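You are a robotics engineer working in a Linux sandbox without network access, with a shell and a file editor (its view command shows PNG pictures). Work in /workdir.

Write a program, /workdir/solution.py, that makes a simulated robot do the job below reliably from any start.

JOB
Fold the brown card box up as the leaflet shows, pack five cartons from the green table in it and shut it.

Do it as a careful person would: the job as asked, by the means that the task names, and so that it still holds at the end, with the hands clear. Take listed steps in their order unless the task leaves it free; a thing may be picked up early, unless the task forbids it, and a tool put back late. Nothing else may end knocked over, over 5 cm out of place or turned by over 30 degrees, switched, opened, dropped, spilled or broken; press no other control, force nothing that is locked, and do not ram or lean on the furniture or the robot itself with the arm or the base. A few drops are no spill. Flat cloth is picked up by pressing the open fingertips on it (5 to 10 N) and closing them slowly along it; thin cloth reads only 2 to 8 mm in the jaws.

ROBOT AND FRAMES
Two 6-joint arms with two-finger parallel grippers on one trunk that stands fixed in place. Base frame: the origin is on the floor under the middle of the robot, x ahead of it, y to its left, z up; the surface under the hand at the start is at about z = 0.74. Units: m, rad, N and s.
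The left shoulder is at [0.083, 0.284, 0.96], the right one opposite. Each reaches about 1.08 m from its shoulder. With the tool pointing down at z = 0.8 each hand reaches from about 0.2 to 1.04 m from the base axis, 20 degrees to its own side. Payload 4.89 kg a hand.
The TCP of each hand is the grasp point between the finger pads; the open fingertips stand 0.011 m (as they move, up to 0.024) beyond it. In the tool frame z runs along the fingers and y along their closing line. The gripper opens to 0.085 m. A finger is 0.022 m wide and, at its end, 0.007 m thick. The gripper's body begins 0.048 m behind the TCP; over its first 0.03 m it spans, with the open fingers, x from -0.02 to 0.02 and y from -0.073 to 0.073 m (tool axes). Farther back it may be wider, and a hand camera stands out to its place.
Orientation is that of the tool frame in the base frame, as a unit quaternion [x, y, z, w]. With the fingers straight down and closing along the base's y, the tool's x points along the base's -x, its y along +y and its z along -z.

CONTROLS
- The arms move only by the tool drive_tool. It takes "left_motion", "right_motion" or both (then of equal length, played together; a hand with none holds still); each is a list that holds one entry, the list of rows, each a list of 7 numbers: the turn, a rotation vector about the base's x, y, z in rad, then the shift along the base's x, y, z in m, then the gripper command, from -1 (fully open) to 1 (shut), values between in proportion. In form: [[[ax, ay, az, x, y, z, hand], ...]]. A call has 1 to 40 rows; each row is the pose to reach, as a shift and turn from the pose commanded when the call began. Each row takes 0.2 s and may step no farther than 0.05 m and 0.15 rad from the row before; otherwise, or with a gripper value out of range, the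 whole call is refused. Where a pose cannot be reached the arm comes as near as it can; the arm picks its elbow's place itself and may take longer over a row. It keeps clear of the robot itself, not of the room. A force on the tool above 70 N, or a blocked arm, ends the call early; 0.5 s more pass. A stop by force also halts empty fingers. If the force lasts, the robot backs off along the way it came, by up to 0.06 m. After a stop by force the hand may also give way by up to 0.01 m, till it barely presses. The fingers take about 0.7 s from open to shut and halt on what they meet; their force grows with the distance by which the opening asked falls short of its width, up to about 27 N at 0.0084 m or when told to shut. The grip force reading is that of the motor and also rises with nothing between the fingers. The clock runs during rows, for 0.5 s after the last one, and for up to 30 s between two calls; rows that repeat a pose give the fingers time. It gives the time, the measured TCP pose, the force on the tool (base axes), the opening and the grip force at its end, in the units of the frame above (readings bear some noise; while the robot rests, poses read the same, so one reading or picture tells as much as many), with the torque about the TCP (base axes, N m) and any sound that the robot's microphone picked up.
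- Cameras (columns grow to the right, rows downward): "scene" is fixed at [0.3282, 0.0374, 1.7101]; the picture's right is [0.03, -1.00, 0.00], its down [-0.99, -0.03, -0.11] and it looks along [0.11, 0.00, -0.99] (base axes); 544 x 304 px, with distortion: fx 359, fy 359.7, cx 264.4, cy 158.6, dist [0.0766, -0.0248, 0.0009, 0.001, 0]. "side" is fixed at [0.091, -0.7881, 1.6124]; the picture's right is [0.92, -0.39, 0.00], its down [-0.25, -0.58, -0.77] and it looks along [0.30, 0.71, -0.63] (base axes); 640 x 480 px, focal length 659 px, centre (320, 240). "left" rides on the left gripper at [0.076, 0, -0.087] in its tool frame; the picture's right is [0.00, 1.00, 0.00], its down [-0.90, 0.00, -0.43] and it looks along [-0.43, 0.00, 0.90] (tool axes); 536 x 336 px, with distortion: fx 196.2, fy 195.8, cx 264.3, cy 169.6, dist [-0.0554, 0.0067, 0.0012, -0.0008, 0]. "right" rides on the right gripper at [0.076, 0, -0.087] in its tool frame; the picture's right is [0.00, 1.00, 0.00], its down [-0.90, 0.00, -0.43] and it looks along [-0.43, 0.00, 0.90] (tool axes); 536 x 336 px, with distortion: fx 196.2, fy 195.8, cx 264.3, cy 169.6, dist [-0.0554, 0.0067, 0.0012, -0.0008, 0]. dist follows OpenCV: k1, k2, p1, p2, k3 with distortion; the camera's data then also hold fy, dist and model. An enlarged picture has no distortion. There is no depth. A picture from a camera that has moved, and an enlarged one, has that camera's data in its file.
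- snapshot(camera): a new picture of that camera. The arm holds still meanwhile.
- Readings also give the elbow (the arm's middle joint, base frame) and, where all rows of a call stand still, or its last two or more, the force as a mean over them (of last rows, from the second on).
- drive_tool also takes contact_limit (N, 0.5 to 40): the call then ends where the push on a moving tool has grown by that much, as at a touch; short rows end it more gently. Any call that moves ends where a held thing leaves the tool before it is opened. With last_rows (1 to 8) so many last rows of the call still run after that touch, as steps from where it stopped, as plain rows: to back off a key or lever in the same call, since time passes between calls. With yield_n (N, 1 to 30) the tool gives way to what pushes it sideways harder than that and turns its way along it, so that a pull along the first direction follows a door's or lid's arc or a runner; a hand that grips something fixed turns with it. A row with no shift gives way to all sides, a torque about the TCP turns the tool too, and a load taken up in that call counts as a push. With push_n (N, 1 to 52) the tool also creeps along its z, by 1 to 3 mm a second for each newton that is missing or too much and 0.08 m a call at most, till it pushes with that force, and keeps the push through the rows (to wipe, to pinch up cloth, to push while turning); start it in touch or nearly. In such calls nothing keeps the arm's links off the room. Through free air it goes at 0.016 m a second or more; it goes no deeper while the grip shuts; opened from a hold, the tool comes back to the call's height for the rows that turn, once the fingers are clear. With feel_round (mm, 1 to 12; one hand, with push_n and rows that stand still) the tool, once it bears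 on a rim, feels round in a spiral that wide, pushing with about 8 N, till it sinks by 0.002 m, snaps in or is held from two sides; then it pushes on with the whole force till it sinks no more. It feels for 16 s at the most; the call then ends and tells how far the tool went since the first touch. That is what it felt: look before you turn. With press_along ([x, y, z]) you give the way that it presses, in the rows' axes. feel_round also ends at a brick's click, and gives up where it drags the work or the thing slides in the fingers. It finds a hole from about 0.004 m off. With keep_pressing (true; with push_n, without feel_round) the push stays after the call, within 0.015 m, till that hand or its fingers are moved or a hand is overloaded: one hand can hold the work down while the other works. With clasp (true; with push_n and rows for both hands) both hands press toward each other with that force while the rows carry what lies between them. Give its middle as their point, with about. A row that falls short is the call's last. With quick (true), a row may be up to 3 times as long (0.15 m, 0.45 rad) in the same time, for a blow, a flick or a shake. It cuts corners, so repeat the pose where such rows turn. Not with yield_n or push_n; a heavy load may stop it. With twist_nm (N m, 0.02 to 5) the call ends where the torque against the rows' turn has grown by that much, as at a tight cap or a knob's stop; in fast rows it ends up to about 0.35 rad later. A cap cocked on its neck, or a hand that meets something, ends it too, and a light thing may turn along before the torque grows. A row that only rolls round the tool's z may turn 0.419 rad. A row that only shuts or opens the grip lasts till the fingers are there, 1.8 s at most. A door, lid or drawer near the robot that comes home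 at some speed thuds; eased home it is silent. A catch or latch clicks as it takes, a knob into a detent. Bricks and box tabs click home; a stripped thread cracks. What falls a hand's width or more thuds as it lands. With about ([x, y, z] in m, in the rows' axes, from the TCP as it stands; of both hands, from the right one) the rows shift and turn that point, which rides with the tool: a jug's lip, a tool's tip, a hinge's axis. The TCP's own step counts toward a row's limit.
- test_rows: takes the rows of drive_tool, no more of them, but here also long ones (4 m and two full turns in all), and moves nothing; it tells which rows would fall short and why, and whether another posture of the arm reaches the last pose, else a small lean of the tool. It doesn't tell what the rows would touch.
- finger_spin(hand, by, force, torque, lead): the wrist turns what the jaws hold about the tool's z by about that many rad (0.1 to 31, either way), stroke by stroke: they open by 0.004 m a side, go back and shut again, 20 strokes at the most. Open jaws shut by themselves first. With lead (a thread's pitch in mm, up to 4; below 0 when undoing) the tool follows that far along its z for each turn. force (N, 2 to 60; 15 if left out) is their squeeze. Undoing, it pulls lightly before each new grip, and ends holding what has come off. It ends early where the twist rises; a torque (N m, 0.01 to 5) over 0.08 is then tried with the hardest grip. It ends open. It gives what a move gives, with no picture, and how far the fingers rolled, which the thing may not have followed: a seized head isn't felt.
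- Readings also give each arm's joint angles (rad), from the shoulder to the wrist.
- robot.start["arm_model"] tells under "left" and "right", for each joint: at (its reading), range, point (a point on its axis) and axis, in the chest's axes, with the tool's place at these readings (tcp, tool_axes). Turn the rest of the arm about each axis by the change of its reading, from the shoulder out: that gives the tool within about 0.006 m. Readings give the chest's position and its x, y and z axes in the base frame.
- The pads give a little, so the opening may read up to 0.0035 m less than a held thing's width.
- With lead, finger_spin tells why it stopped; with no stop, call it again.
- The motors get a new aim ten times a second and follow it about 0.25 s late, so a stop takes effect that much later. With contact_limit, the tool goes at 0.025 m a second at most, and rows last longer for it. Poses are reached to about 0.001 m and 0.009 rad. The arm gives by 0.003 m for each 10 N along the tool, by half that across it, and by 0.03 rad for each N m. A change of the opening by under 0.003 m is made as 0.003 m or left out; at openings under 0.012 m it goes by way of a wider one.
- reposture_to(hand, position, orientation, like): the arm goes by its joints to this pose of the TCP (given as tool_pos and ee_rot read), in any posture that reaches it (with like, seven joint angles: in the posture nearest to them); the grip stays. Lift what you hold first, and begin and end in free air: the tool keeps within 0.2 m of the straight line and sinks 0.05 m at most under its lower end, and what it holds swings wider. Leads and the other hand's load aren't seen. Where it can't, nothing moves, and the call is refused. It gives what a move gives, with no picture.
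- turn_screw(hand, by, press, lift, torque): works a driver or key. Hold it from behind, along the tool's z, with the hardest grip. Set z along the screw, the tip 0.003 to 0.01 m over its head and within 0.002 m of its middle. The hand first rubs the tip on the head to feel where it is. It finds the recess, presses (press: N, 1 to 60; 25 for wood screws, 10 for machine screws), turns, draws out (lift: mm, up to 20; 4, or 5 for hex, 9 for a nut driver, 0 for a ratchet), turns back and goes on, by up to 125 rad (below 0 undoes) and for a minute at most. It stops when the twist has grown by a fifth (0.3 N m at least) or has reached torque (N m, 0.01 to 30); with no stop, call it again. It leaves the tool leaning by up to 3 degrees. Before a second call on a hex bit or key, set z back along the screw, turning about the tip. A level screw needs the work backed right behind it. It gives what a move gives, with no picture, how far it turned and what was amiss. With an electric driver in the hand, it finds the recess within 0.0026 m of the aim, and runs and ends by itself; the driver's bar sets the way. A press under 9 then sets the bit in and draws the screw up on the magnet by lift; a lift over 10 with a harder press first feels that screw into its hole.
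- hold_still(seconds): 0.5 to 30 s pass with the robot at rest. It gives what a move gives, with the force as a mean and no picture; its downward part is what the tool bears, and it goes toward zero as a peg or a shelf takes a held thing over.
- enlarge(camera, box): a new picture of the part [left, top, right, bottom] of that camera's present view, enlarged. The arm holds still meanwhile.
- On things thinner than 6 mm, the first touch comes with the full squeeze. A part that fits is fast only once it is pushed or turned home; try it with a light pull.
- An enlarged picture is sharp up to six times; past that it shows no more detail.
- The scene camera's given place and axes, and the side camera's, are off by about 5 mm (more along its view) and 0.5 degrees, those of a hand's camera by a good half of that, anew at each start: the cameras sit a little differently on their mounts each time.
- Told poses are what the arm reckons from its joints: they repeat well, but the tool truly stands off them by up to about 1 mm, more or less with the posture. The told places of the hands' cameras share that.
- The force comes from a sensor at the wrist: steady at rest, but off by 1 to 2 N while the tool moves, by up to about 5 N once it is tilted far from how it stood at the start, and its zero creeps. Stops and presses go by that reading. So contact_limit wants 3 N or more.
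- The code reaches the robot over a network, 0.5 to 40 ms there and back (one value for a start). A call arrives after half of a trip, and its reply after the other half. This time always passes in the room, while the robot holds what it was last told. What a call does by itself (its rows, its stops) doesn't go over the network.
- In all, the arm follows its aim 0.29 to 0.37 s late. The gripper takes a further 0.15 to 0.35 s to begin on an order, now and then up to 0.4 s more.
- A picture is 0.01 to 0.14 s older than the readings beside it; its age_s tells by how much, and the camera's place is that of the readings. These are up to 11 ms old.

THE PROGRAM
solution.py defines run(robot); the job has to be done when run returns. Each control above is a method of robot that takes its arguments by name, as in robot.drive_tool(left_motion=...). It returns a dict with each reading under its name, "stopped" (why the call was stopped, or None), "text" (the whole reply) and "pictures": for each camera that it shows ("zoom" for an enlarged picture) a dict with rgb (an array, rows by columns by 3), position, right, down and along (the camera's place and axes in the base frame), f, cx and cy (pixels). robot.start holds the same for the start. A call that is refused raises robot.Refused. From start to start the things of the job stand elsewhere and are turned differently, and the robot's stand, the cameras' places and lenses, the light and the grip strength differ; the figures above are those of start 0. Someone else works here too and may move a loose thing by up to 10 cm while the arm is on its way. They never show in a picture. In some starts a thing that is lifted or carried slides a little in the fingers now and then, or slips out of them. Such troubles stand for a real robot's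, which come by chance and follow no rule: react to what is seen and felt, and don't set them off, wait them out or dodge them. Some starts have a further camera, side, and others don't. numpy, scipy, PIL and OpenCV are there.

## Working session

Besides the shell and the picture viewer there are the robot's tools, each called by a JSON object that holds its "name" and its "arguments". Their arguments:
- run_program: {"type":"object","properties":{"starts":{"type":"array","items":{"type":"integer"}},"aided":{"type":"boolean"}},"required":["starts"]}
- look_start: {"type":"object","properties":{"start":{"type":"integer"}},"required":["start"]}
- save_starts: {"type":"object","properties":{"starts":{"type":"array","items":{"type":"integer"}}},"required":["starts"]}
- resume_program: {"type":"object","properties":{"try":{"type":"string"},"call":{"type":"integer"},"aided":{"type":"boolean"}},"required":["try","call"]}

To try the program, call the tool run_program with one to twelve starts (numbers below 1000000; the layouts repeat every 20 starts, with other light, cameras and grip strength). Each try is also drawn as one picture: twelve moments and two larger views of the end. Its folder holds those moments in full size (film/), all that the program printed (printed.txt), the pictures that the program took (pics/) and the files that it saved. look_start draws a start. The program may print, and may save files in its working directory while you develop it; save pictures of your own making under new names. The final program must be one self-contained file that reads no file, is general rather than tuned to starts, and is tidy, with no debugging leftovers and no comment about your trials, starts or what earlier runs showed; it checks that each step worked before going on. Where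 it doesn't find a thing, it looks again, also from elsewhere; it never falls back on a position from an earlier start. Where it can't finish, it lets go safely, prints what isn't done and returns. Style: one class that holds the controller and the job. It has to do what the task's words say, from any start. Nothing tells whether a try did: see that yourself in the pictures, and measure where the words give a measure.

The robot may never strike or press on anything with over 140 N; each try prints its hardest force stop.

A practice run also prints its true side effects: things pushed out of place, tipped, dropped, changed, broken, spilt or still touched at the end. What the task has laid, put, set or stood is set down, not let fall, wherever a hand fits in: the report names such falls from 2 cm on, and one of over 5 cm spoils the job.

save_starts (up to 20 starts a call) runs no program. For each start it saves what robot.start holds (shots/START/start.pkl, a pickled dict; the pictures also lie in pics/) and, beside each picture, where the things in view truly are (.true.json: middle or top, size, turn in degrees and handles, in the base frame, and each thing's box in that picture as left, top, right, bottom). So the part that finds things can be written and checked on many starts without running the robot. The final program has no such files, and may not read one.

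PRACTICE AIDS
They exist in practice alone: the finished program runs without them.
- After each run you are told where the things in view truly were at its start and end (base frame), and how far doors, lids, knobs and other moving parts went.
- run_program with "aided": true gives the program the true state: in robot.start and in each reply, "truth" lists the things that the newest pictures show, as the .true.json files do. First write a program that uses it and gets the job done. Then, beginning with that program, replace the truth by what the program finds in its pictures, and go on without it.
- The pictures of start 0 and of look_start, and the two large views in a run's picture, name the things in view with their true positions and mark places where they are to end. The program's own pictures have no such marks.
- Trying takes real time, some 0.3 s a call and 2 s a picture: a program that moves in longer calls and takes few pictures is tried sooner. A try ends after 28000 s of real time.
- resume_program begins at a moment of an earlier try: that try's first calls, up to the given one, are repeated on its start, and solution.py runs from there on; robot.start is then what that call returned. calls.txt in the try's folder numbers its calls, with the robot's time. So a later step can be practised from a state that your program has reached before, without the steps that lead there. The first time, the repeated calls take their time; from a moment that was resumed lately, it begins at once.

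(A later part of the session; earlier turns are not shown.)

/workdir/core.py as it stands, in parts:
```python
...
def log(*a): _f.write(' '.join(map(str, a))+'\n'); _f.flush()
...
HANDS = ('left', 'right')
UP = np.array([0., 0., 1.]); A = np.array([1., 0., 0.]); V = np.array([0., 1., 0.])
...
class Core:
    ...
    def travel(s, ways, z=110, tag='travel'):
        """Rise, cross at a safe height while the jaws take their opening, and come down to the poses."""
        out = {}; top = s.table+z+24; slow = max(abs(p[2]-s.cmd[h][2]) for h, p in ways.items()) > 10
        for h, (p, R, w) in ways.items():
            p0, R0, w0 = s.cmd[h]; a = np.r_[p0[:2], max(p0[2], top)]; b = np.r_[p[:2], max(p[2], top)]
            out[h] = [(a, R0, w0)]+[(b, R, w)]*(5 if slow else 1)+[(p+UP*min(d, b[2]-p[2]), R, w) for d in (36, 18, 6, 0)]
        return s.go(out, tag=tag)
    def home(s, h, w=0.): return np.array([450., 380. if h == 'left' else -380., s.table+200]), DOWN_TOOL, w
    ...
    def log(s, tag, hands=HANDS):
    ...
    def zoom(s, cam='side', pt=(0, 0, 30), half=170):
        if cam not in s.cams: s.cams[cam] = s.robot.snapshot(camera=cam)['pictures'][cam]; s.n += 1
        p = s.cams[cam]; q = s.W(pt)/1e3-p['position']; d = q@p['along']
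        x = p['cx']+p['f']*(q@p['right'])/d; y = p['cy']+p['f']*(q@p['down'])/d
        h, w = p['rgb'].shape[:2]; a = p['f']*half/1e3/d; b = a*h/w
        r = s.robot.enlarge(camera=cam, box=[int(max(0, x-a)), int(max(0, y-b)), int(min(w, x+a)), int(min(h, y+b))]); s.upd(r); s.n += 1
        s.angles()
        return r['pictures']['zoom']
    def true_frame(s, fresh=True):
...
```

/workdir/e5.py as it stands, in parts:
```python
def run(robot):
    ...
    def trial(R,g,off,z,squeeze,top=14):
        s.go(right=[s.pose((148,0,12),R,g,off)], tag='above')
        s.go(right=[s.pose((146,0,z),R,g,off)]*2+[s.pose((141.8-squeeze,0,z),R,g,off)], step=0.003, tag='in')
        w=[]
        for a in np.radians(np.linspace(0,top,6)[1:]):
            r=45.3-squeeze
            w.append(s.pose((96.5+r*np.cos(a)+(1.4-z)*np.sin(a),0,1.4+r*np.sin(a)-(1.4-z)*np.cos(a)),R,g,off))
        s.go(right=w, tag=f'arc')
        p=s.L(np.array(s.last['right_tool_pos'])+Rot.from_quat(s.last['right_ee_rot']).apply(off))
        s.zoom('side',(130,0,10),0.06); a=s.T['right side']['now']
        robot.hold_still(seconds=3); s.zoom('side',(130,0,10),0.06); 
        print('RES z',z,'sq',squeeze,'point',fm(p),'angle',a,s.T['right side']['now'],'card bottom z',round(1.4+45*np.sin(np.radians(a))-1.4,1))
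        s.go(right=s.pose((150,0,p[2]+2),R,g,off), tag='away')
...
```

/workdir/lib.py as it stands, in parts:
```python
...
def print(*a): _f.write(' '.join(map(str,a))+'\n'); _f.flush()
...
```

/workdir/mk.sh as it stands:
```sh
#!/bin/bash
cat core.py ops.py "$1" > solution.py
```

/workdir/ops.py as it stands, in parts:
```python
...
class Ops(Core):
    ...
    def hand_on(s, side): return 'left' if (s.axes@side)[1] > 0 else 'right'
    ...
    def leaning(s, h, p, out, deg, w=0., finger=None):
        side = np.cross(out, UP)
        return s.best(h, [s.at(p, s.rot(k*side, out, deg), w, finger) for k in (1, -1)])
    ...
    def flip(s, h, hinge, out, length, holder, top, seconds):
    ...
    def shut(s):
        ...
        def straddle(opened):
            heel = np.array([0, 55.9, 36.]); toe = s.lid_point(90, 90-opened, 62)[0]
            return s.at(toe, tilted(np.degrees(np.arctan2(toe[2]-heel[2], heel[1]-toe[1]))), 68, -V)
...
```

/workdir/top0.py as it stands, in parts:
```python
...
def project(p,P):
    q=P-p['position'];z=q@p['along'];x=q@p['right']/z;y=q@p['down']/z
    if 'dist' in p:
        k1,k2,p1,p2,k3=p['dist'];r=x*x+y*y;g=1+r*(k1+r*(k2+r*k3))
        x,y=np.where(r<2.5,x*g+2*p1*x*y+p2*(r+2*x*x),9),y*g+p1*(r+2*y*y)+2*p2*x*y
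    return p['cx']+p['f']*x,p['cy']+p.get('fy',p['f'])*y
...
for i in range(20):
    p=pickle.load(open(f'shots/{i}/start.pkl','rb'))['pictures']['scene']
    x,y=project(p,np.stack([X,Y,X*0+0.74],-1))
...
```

View /workdir/m1.png

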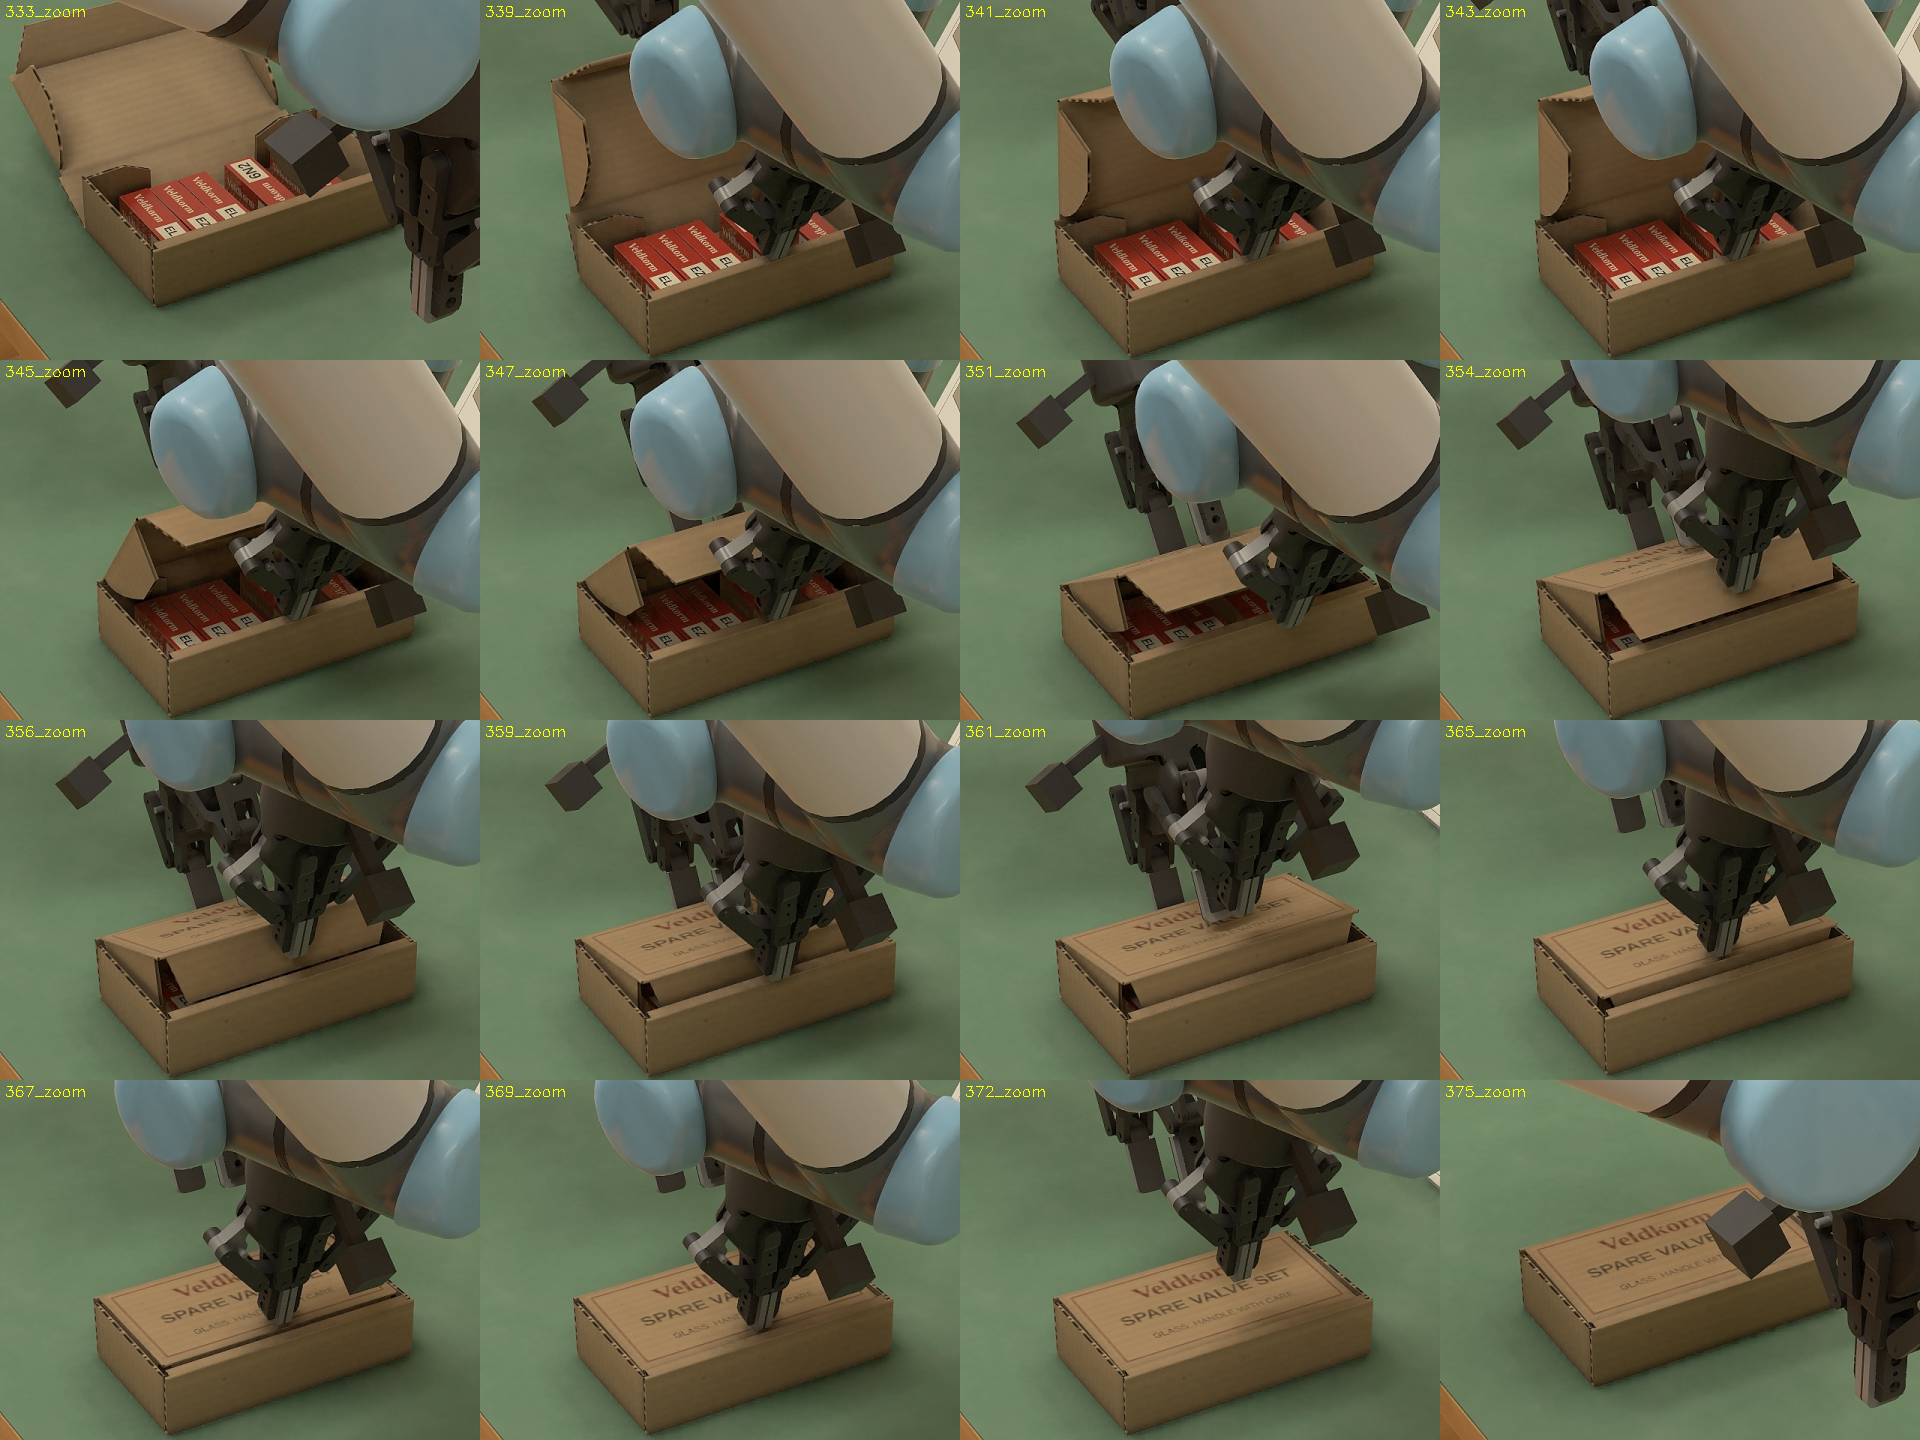

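```bash
cd /workdir
cat e8.py e9.py e12.py; python3 - <<'E'
import json,glob
for n in range(20):
    T={}
    for f in glob.glob(f'shots/{n}/pics/*.true.json'):
        d=json.load(open(f))
        d=d if isinstance(d,list) else d.get('things',d)
        for t in d:
            T[(t['name'],tuple(t.get('centre',t.get('top',[0]))[:2]))]=t
    if n==0:
        print(set(k[0] for k in T))
    b=[t for k,t in T.items() if k[0]=='brown card box'][0]
    print(n,b.get('centre'),b.get('yaw'),b.get('size'),[ (tuple(round(x*1e3) for x in k[1]),round(t['yaw'])) for k,t in T.items() if k[0]=='carton'],set(tuple(t['size']) for k,t in T.items() if k[0]=='carton'))
E
./lg 025 | cut -c1-220
```

```text
def run(robot):
    s = Ops(robot); s.true_frame()
    spots={1:[(420,420),(540,420),(660,420)],-1:[(420,-480),(540,-480)]}
    for t in sorted(s.cartons,key=lambda t:-abs(t['centre'][1])):
        c=np.array(t['centre'][:2])*1e3
        if abs(c[1])<340: s.move_carton(c,np.radians(t['yaw']),np.array(spots[int(np.sign(c[1]))].pop(0),float),0)
    s.true_frame()
    k=1; h=s.hand_on(k*A)
    s.side_wall(k,h,-k*A); s.true_frame(); s.zoom()
    far=(s.axes@(k*A)).copy()
    v0=s.axes[:,1]; far=Rot.from_euler('z',np.pi/2-np.arctan2(v0[1],v0[0])).apply(far)[0]>0
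    s.drag(k,h,np.array([535.,-40.]),np.pi/2); s.zoom(); s.true_frame()
    k=-1 if far else 1
    s.side_wall(k,s.Fh,V)
    s.travel({h:s.home(h) for h in HANDS}); s.true_frame(); s.zoom()
def run(robot):
    s = Ops(robot); s.true_frame()
    s.side_wall(1); s.true_frame(); s.angles()
    s.side_wall(-1); s.true_frame(); s.angles()
    s.drag(1,np.array([535.,-40.]),np.pi/2); s.zoom(); s.true_frame()
    s.ears(-1,135); s.true_frame(); s.ears(1)
    s.travel({h:s.home(h) for h in HANDS}); s.true_frame(); s.zoom()
    s.front()
    s.travel({h:s.home(h) for h in HANDS}); s.true_frame(); s.zoom()
def run(robot):
    s = Ops(robot); s.true_frame(); h, g = s.Fh, s.Lh
    log(robot.start['text']); log([k for k in robot.start])
    s.travel({g: s.at(20*V+70*UP, s.rot(V, V, 10), 85)})
    r = s.robot.enlarge(camera=g, box=[134, 120, 402, 288]); s.upd(r); s.angles()
    R = s.rot(-V, -V, 5)
    s.travel({g: s.home(g), h: s.at((0, -51, 56), R)})
    for z in (48, 44, 40, 36):
        s.go({h: s.at((0, -51, z), R)}, step=2, tag=f'top{z}'); s.peek(g); log(s.last['text'][-300:] if z == 36 else '')
    s.still(8); s.go({h: s.at((0, -51, 60), R)}, step=4); s.peek(g)
    s.still(8); s.peek(g)
    s.travel({h: s.home(h), g: s.at(20*V+70*UP, s.rot(V, V, 10), 85)})
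    r = s.robot.enlarge(camera=g, box=[134, 120, 402, 288]); s.upd(r); s.angles()
    s.travel({h:s.home(h) for h in HANDS}); s.true_frame(); s.zoom()
{'brown card box front wall', 'brown card box', 'carton', 'brown card box left back ear', 'brown card box left front ear', 'brown card box left lid wing', 'brown card box inner wall', 'brown card box inside', 'brown card box right side', 'brown card box wall top', 'brown card box left side', 'brown card box right front ear'}
0 [0.433, 0.081, 0.741] 132.0 [0.193, 0.109, 0.003] [((502, 296), 4), ((443, -227), 14), ((562, -178), 23), ((353, 320), -34), ((514, 358), -4)] {(0.08, 0.023, 0.023)}
1 [0.461, 0.121, 0.741] -147.0 [0.193, 0.109, 0.003] [((588, -204), -24), ((652, -130), 9), ((642, 296), 22), ((420, 339), -2), ((475, 427), 33)] {(0.08, 0.023, 0.023)}
2 [0.58, 0.091, 0.741] 101.0 [0.193, 0.109, 0.003] [((584, 361), -22), ((645, 285), -10), ((461, 254), 3), ((530, -158), 41), ((516, -242), 20)] {(0.08, 0.023, 0.023)}
3 [0.561, -0.043, 0.741] 123.0 [0.193, 0.109, 0.003] [((771, -183), -30), ((527, 287), -32), ((726, -244), 1), ((731, 142), 10), ((733, 291), -20)] {(0.08, 0.023, 0.023)}
4 [0.484, -0.01, 0.741] -101.0 [0.193, 0.109, 0.003] [((623, 170), 37), ((528, -375), -9), ((431, 221), -24), ((664, 262), 26), ((543, -221), -4)] {(0.08, 0.023, 0.023)}
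5 [0.537, 0.034, 0.741] 97.0 [0.193, 0.109, 0.003] [((690, 302), 21), ((483, 263), 4), ((492, -176), 2), ((703, 166), -26), ((658, -165), 3)] {(0.08, 0.023, 0.023)}
6 [0.402, 0.107, 0.741] 132.0 [0.193, 0.109, 0.003] [((451, -236), -34), ((305, 331), 21), ((440, -106), 1), ((522, 389), -18), ((552, 314), 19)] {(0.08, 0.023, 0.023)}
7 [0.44, -0.005, 0.741] -73.0 [0.193, 0.109, 0.003] [((547, -316), -30), ((503, -174), 10), ((522, 318), -35), ((585, 201), -29), ((404, 208), -35)] {(0.08, 0.023, 0.023)}
8 [0.507, 0.01, 0.741] 148.0 [0.193, 0.109, 0.003] [((633, -230), 19), ((610, -388), 32), ((458, 203), 20), ((505, 270), 3), ((643, 177), 35)] {(0.08, 0.023, 0.023)}
9 [0.399, 0.095, 0.741] -72.0 [0.193, 0.109, 0.003] [((448, -153), -25), ((489, 429), -15), ((589, 282), -34), ((367, 356), -9), ((610, -66), -28)] {(0.08, 0.023, 0.023)}
10 [0.523, 0.098, 0.741] -122.0 [0.193, 0.109, 0.003] [((664, -145), -7), ((611, 396), -34), ((433, 273), 26), ((712, 212), -6), ((668, -217), -12)] {(0.08, 0.023, 0.023)}
11 [0.565, -0.09, 0.741] -83.0 [0.193, 0.109, 0.003] [((623, -279), -10), ((460, 182), -34), ((706, 191), -34), ((602, 129), 33), ((615, -392), 26)] {(0.08, 0.023, 0.023)}
12 [0.423, -0.036, 0.741] -85.0 [0.193, 0.109, 0.003] [((632, 222), -32), ((575, -212), -28), ((594, -290), -5), ((471, 338), 3), ((457, 196), 0)] {(0.08, 0.023, 0.023)}
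13 [0.568, -0.101, 0.741] 149.0 [0.193, 0.109, 0.003] [((682, -324), 13), ((748, -222), 35), ((788, 123), 20), ((658, 247), -24), ((686, 174), 23)] {(0.08, 0.023, 0.023)}
14 [0.545, -0.071, 0.741] -86.0 [0.193, 0.109, 0.003] [((485, 217), -31), ((656, 240), -30), ((602, -372), -33), ((624, -258), 27), ((653, 136), -16)] {(0.08, 0.023, 0.023)}
15 [0.347, -0.018, 0.741] -103.0 [0.193, 0.109, 0.003] [((562, -184), 26), ((336, 182), 3), ((430, -313), -38), ((624, 223), -19), ((495, 156), 13)] {(0.08, 0.023, 0.023)}
16 [0.567, 0.055, 0.741] -27.0 [0.193, 0.109, 0.003] [((630, 413), -25), ((502, -203), 31), ((621, 338), -16), ((387, 256), 10), ((716, -99), -6)] {(0.08, 0.023, 0.023)}
17 [0.599, 0.057, 0.741] 100.0 [0.193, 0.109, 0.003] [((558, 346), 8), ((700, 358), -3), ((700, -227), 6), ((626, 251), 9), ((748, -151), -27)] {(0.08, 0.023, 0.023)}
18 [0.496, -0.158, 0.741] -86.0 [0.193, 0.109, 0.003] [((670, -399), 15), ((669, -337), 12), ((664, 222), -7), ((521, 42), 33), ((659, 77), -8)] {(0.08, 0.023, 0.023)}
19 [0.439, 0.112, 0.741] -132.0 [0.193, 0.109, 0.003] [((496, -144), -6), ((536, 370), 18), ((434, 328), 10), ((663, 276), -5), ((499, -268), 7)] {(0.08, 0.023, 0.023)}
frame [535.3 -39.1] 89.57
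#2 t=239 travel |l [0 40 16] F[-0.2 -0.2 -0.8] w0.0 |r [1 -113 11] F[0.8 -0.2 0.4] w84.7
#3 t=241 press |l [1 40 9] e[0.5 0.6 14.8] F[-8.2 1.3 36.5] w0.0
#4 t=243 edge |l F[-7 1 36] |r [0 -107 3] e[0.3 -4.2 1.5] F[1.9 -11.8 3.1] w85.5
#5 t=245  |l F[-6 3 36] |r [0 -106 7] e[0.2 -3.6 0.1] F[1.6 -12.4 0.3] w85.5
#6 t=249 lifted |l F[-5 4 36] |r [0 -103 20] e[0.3 -2.5 0.7] F[2.0 -9.9 0.9] w85.5
#7 t=251  |l F[-5 4 35] |r [-0 -112 7] F[0.6 -0.5 0.4] w84.7
#8 t=253 edge2 |l F[-4 4 36] |r [0 -105 3] e[0.0 -3.1 0.8] F[1.7 -11.1 1.8] w85.5
#9 t=259 up |l F[-3 3 35] |r [0 -36 87] F[0.2 -2.3 -0.3] w42.6
     ('[2 1 2]', -1.0, 1) fw=82 iw=6 lbe=89 lfe=88 rbe=88 rfe=88 wt=7
#13 t=264  |l F[-2 3 35] |r [-0 -84 56] F[1.2 -0.8 0.5] w85.1
     ('[2 1 1]', -1.0, 0) fw=44 lbe=89 lfe=79 rbe=88 rfe=79
#15 t=270 travel |l F[-1 2 35] |r [-1 -166 49] F[1.7 -0.8 0.6] w0.0
#16 t=273 wall |l F[-2 2 35] |r [-1 -54 84] F[-0.1 -3.2 0.3] w0.0
     ('[3 0 2]', -1.0, 1) fw=91 iw=6 lbe=89 lfe=91 rbe=88 rfe=91 wt=8
#18 t=276 roll[93 72 30 20] |l F[-1 2 35] |r [-0 -19 61] e[-0.2 -0.5 1.6] F[1.3 -4.3 2.8] w0.0
     ('[3 0 1]', -1.0, 0) fw=94 iw=13 lbe=89 lfe=114 rbe=88 rfe=119 wt=53
#20 t=278 roll[82 80 28 20] |l F[-1 2 35] |r [-0 -28 62] e[-0.4 0.9 2.4] F[1.6 -0.4 3.8] w0.0
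     ('[3 0 1]', -1.0, 0) fw=92 iw=10 lbe=89 lfe=104 rbe=88 rfe=103 wt=52
#22 t=280 roll[70 90 27 20] |l F[-1 2 35] |r [0 -39 61] e[0.3 0.8 2.3] F[0.9 -1.1 4.7] w0.0
     ('[3 0 1]', -1.0, 0) fw=92 iw=8 lbe=89 lfe=100 rbe=88 rfe=99 wt=48
#24 t=282 roll[ 70 120  30  14] |l F[-0 2 34] |r [0 -36 54] e[0.1 -2.2 8.2] F[-1.5 -10.6 17.7] w0.0
     ('[3 0 1]', -1.0, 0) fw=92 iw=23 lbe=89 lfe=101 rbe=88 rfe=100 wt=51
#26 t=284 roll[ 80 128  37   8] |l F[1 3 34] |r [2 -26 52] e[2.2 -5.1 16.1] F[-2.6 -19.3 37.4] w0.0
     ('[3 0 1]', -1.0, 0) fw=92 iw=33 lbe=89 lfe=102 rbe=88 rfe=100 wt=56
#28 t=287 roll[ 88 140  38   2] |l F[-0 1 34] |r [0 -16 27] e[0.1 1.3 2.2] F[1.0 1.1 4.6] w0.0
     ('[3 0 1]', -1.0, 0) fw=87 iw=58 lbe=89 lfe=89 rbe=88 rfe=89 wt=82
#30 t=289 roll[ 90 160  37  -4] |l F[-0 1 35] |r [-0 -24 17] e[-0.3 1.9 2.0] F[2.2 3.0 4.2] w0.0
     ('[3 0 1]', -1.0, 0) fw=88 iw=63 lbe=89 lfe=90 rbe=88 rfe=90 wt=94
#32 t=291 roll[ 90 180  34  -6] |l F[1 -6 34] |r [-0 -27 18] e[-0.4 9.1 5.2] F[-1.1 24.4 8.9] w0.0
     ('[3 -2 1]', -1.0, 0) fw=89 iw=64 lbe=89 lfe=90 rbe=88 rfe=90 wt=95
#34 t=294 roll[ 90 190  34  -6] |l F[0 -13 34] |r [-0 -31 18] e[-0.3 11.4 6.9] F[-2.6 31.4 12.0] w0.0
     ('[3 -5 1]', -1.0, 0) fw=89 iw=66 lbe=89 lfe=90 rbe=88 rfe=90 wt=94
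#36 t=296 roll[ 90 200  34  -6] |l F[0 -18 34] |r [-0 -34 19] e[-0.2 14.0 8.3] F[-0.9 38.4 12.7] w0.0
     ('[3 -7 1]', 0.0, 0) fw=89 iw=68 lbe=89 lfe=90 rbe=88 rfe=90 wt=92
#38 t=297  |l F[-0 -17 34] |r [-0 -32 13] e[-0.3 1.8 2.3] F[1.7 4.8 2.8] w0.0
#39 t=299  |l F[-1 -14 34] |r [-0 -34 80] F[0.4 0.1 0.1] w0.0
     ('[3 -6 1]', 0.0, 0) fw=52 iw=40 lbe=89 lfe=86 rbe=88 rfe=86 wt=54
#41 t=301  |l [0 41 15] F[0.0 -0.4 -1.1] w0.0
#42 t=306 travel |l [-88 419 176] F[0.8 -0.6 0.5] w0.0 |r [-82 -341 177] F[0.6 -0.1 0.0] w0.0
frame [536.2 -40.5] 89.8
     ('[-0 0 1]', 0.0, 0) fw=52 iw=40 lfe=86 ls=88 rfe=86 wt=54
```

```bash
cd /workdir && python3 - <<'E'
import cv2,numpy as np
ims=[]
for n in range(20):
    i=cv2.imread(f'shots/{n}/pics/000_scene.png'); 
    if i is None: import glob; i=cv2.imread(glob.glob(f'shots/{n}/pics/*scene.png')[0])
    i=cv2.resize(i,(480,270)); cv2.putText(i,str(n),(4,20),0,0.7,(0,255,255),2); ims.append(i)
cv2.imwrite('m1.png',np.vstack([np.hstack(ims[k:k+4]) for k in range(0,20,4)]))
import pickle
for n in range(20):
    s=pickle.load(open(f'shots/{n}/start.pkl','rb'))
    p=s['pictures']['scene']; q=s['pictures']['left']; r=s['pictures']['right']
    print(n,p['rgb'].shape[:2],np.round(p['position'],2),np.round(p['along'],2),round(p['f']),q['rgb'].shape[:2],round(q['f']),round(r['f']),'side' in s['pictures'],np.round(s['left_tool_pos'],2),np.round(s['right_tool_pos'],2), np.round(np.array(q['position'])-s['left_tool_pos'],3), np.round(q['along'],2))
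print(p.keys(), q.keys()); print({k:v for k,v in q.items() if k!='rgb'})
E
cat top0.py | head -30
```

```text
0 (304, 544) [0.33 0.04 1.71] [ 0.11  0.   -0.99] 359 (336, 536) 196 196 True [0.48 0.36 0.98] [ 0.55 -0.12  1.05] [-0.077 -0.     0.087] [ 0.43 -0.   -0.9 ]
1 (304, 544) [0.13 0.04 1.72] [ 0.4   0.07 -0.91] 410 (336, 536) 196 196 True [0.53 0.47 0.98] [ 0.62 -0.1   1.02] [-0.076  0.     0.087] [ 0.43 -0.   -0.9 ]
2 (304, 544) [0.33 0.05 1.74] [ 0.18  0.07 -0.98] 306 (336, 536) 196 196 True [0.57 0.44 1.04] [ 0.55 -0.09  1.06] [-0.076  0.     0.087] [ 0.43  0.   -0.9 ]
3 (304, 544) [0.3  0.14 1.71] [ 0.28 -0.11 -0.95] 279 (336, 536) 196 196 True [0.59 0.26 1.03] [ 0.54 -0.17  1.03] [-0.076  0.     0.087] [ 0.43  0.   -0.9 ]
4 (304, 544) [0.26 0.1  1.73] [ 0.16 -0.16 -0.97] 268 (336, 536) 196 196 True [0.53 0.28 1.01] [ 0.52 -0.22  1.07] [-0.076  0.     0.087] [ 0.43 -0.   -0.9 ]
5 (304, 544) [ 0.26 -0.03  1.69] [ 0.26  0.11 -0.96] 285 (336, 536) 196 196 True [0.54 0.25 0.99] [ 0.55 -0.12  1.06] [-0.076  0.     0.087] [ 0.43 -0.   -0.9 ]
6 (304, 544) [0.19 0.22 1.77] [ 0.28 -0.14 -0.95] 396 (336, 536) 196 196 True [0.59 0.48 1.05] [ 0.56 -0.02  1.08] [-0.077  0.     0.087] [ 0.43 -0.   -0.9 ]
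7 (304, 544) [0.17 0.09 1.73] [ 0.32 -0.07 -0.95] 415 (336, 536) 196 196 True [0.62 0.28 1.06] [ 0.51 -0.24  1.07] [-0.077  0.     0.087] [ 0.43 -0.   -0.9 ]
8 (304, 544) [0.3  0.17 1.74] [ 0.21 -0.16 -0.96] 283 (336, 536) 196 196 True [0.56 0.29 0.99] [ 0.58 -0.31  1.08] [-0.076 -0.     0.087] [ 0.43 -0.   -0.9 ]
9 (304, 544) [0.24 0.24 1.73] [ 0.19 -0.21 -0.96] 352 (336, 536) 196 196 True [0.53 0.4  1.04] [ 0.56 -0.01  1.  ] [-0.075  0.     0.086] [ 0.43  0.   -0.9 ]
10 (304, 544) [0.29 0.26 1.77] [ 0.27 -0.2  -0.94] 389 (336, 536) 196 196 True [0.61 0.45 1.  ] [ 0.55 -0.11  0.98] [-0.076 -0.     0.087] [ 0.43  0.   -0.9 ]
11 (304, 544) [ 0.33 -0.2   1.7 ] [ 0.3   0.14 -0.94] 352 (336, 536) 196 196 True [0.61 0.18 1.04] [ 0.68 -0.35  1.06] [-0.077  0.     0.087] [ 0.43 -0.   -0.9 ]
12 (304, 544) [ 0.22 -0.11  1.73] [ 0.31  0.18 -0.93] 334 (336, 536) 196 196 True [0.66 0.32 1.04] [ 0.61 -0.26  0.98] [-0.076 -0.     0.087] [ 0.43  0.   -0.9 ]
13 (304, 544) [ 0.38 -0.14  1.77] [ 0.19  0.07 -0.98] 409 (336, 536) 196 196 True [0.61 0.19 1.03] [ 0.54 -0.32  1.07] [-0.076 -0.001  0.087] [ 0.43  0.   -0.9 ]
14 (304, 544) [ 0.32 -0.08  1.77] [ 0.24  0.01 -0.97] 364 (336, 536) 196 196 True [0.53 0.18 1.02] [ 0.7  -0.4   1.06] [-0.076  0.     0.087] [ 0.43  0.   -0.9 ]
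15 (304, 544) [0.22 0.07 1.74] [ 0.18 -0.13 -0.98] 387 (336, 536) 196 196 True [0.58 0.19 1.02] [ 0.53 -0.18  1.04] [-0.076  0.     0.087] [ 0.43 -0.   -0.9 ]
16 (304, 544) [0.18 0.12 1.72] [ 0.41  0.   -0.91] 415 (336, 536) 196 196 True [0.53 0.42 1.01] [ 0.54 -0.14  1.08] [-0.076 -0.     0.087] [ 0.43 -0.   -0.9 ]
17 (304, 544) [0.4  0.04 1.76] [ 0.19  0.05 -0.98] 415 (336, 536) 196 196 True [0.55 0.4  1.02] [ 0.59 -0.17  1.01] [-0.077 -0.     0.087] [ 0.43 -0.   -0.9 ]
18 (304, 544) [0.23 0.01 1.72] [ 0.37 -0.12 -0.92] 402 (336, 536) 196 196 True [0.68 0.18 1.01] [ 0.51 -0.4   1.03] [-0.077 -0.     0.087] [ 0.43 -0.   -0.9 ]
19 (304, 544) [ 0.06 -0.04  2.07] [ 0.31  0.13 -0.94] 415 (336, 536) 196 196 True [0.5  0.34 1.01] [ 0.56 -0.08  0.99] [-0.076  0.     0.087] [ 0.43  0.   -0.9 ]
dict_keys(['position', 'right', 'down', 'along', 'f', 'cx', 'cy', 'fy', 'dist', 'model', 'age_s', 'rgb']) dict_keys(['position', 'right', 'down', 'along', 'f', 'cx', 'cy', 'fy', 'dist', 'model', 'age_s', 'rgb'])
{'position': array([0.4218, 0.3376, 1.0957]), 'right': array([0.0017, 1.    , 0.0011]), 'down': array([ 0.9031, -0.002 ,  0.4293]), 'along': array([ 4.293e-01,  3.000e-04, -9.031e-01]), 'f': 196.2, 'cx': 264.3, 'cy': 169.6, 'fy': 195.8, 'dist': array([-0.0554,  0.0067,  0.0012, -0.0008,  0.    ]), 'model': 'radial', 'age_s': 0.024}
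import pickle,numpy as np,cv2
def project(p,P):
    q=P-p['position'];z=q@p['along'];x=q@p['right']/z;y=q@p['down']/z
    if 'dist' in p:
        k1,k2,p1,p2,k3=p['dist'];r=x*x+y*y;g=1+r*(k1+r*(k2+r*k3))
        x,y=np.where(r<2.5,x*g+2*p1*x*y+p2*(r+2*x*x),9),y*g+p1*(r+2*y*y)+2*p2*x*y
    return p['cx']+p['f']*x,p['cy']+p.get('fy',p['f'])*y
ims=[]
s=0.004
X,Y=np.meshgrid(np.arange(1.05,0.05,-s),np.arange(0.8,-0.8,-s),indexing='ij')
for i in range(20):
    p=pickle.load(open(f'shots/{i}/start.pkl','rb'))['pictures']['scene']
    x,y=project(p,np.stack([X,Y,X*0+0.74],-1))
    im=cv2.remap(p['rgb'],x.astype('f'),y.astype('f'),cv2.INTER_LINEAR)[...,::-1].copy()
    for xx in (0.2,0.4,0.6,0.8): cv2.line(im,(0,int((1.05-xx)/s)),(400,int((1.05-xx)/s)),(200,200,200),1)
    for yy in (-0.4,0,0.4): cv2.line(im,(int((0.8-yy)/s),0),(int((0.8-yy)/s),250),(200,200,200),1)
    cv2.putText(im,str(i),(4,16),0,0.6,(0,255,255),2);ims.append(im)
cv2.imwrite('m1.png',np.vstack([np.hstack(ims[k:k+4]) for k in range(0,20,4)]))
```

View /workdir/m1.png

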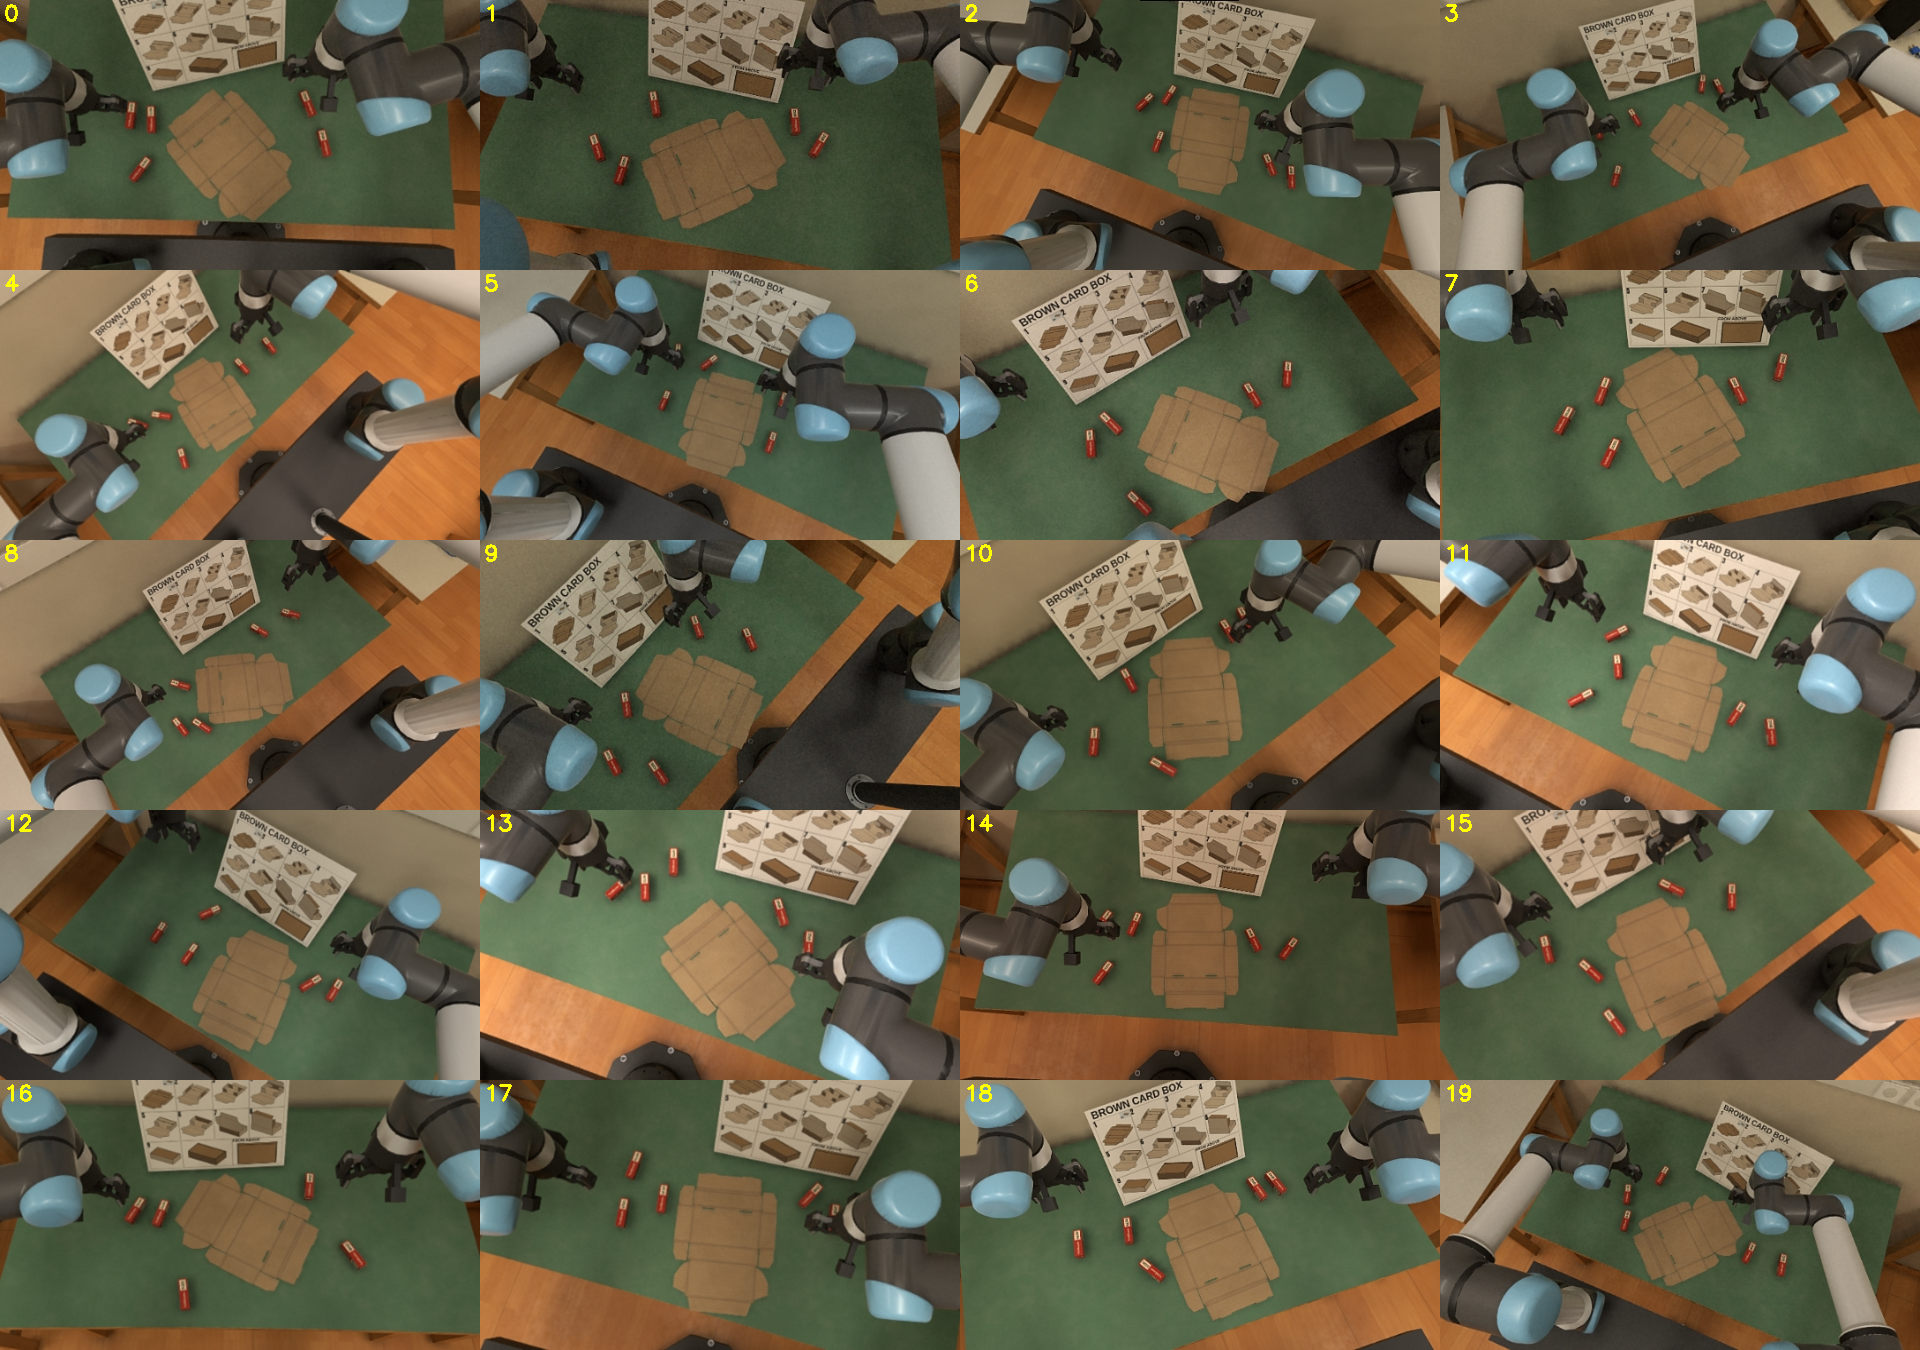

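```bash
cd /workdir && cat > e16.py <<'E'
def run(robot):
    s = Ops(robot); s.travel({h:s.home(h) for h in HANDS}, z=200); s.true_frame()
    def peek(pt=None, half=130):
        s.zoom('scene', (0,0,0) if pt is None else pt, 150)
    s.peek = peek
    for k in (1,-1):
        out=k*A; h=s.hand_on(out); g=HANDS[h=='left']
        try:
            s.flip(h, 96.5*out, out, 45, s.leaning(g, -50*out+12*UP, -out, 20), 157, 9)
        except Failed as e: log('failed', e)
        s.travel({h:s.home(h) for h in HANDS}, z=120); s.true_frame(); s.zoom('scene', 96.5*out, 60)
E
./mk.sh e16.py
```

```text
(no output)
```

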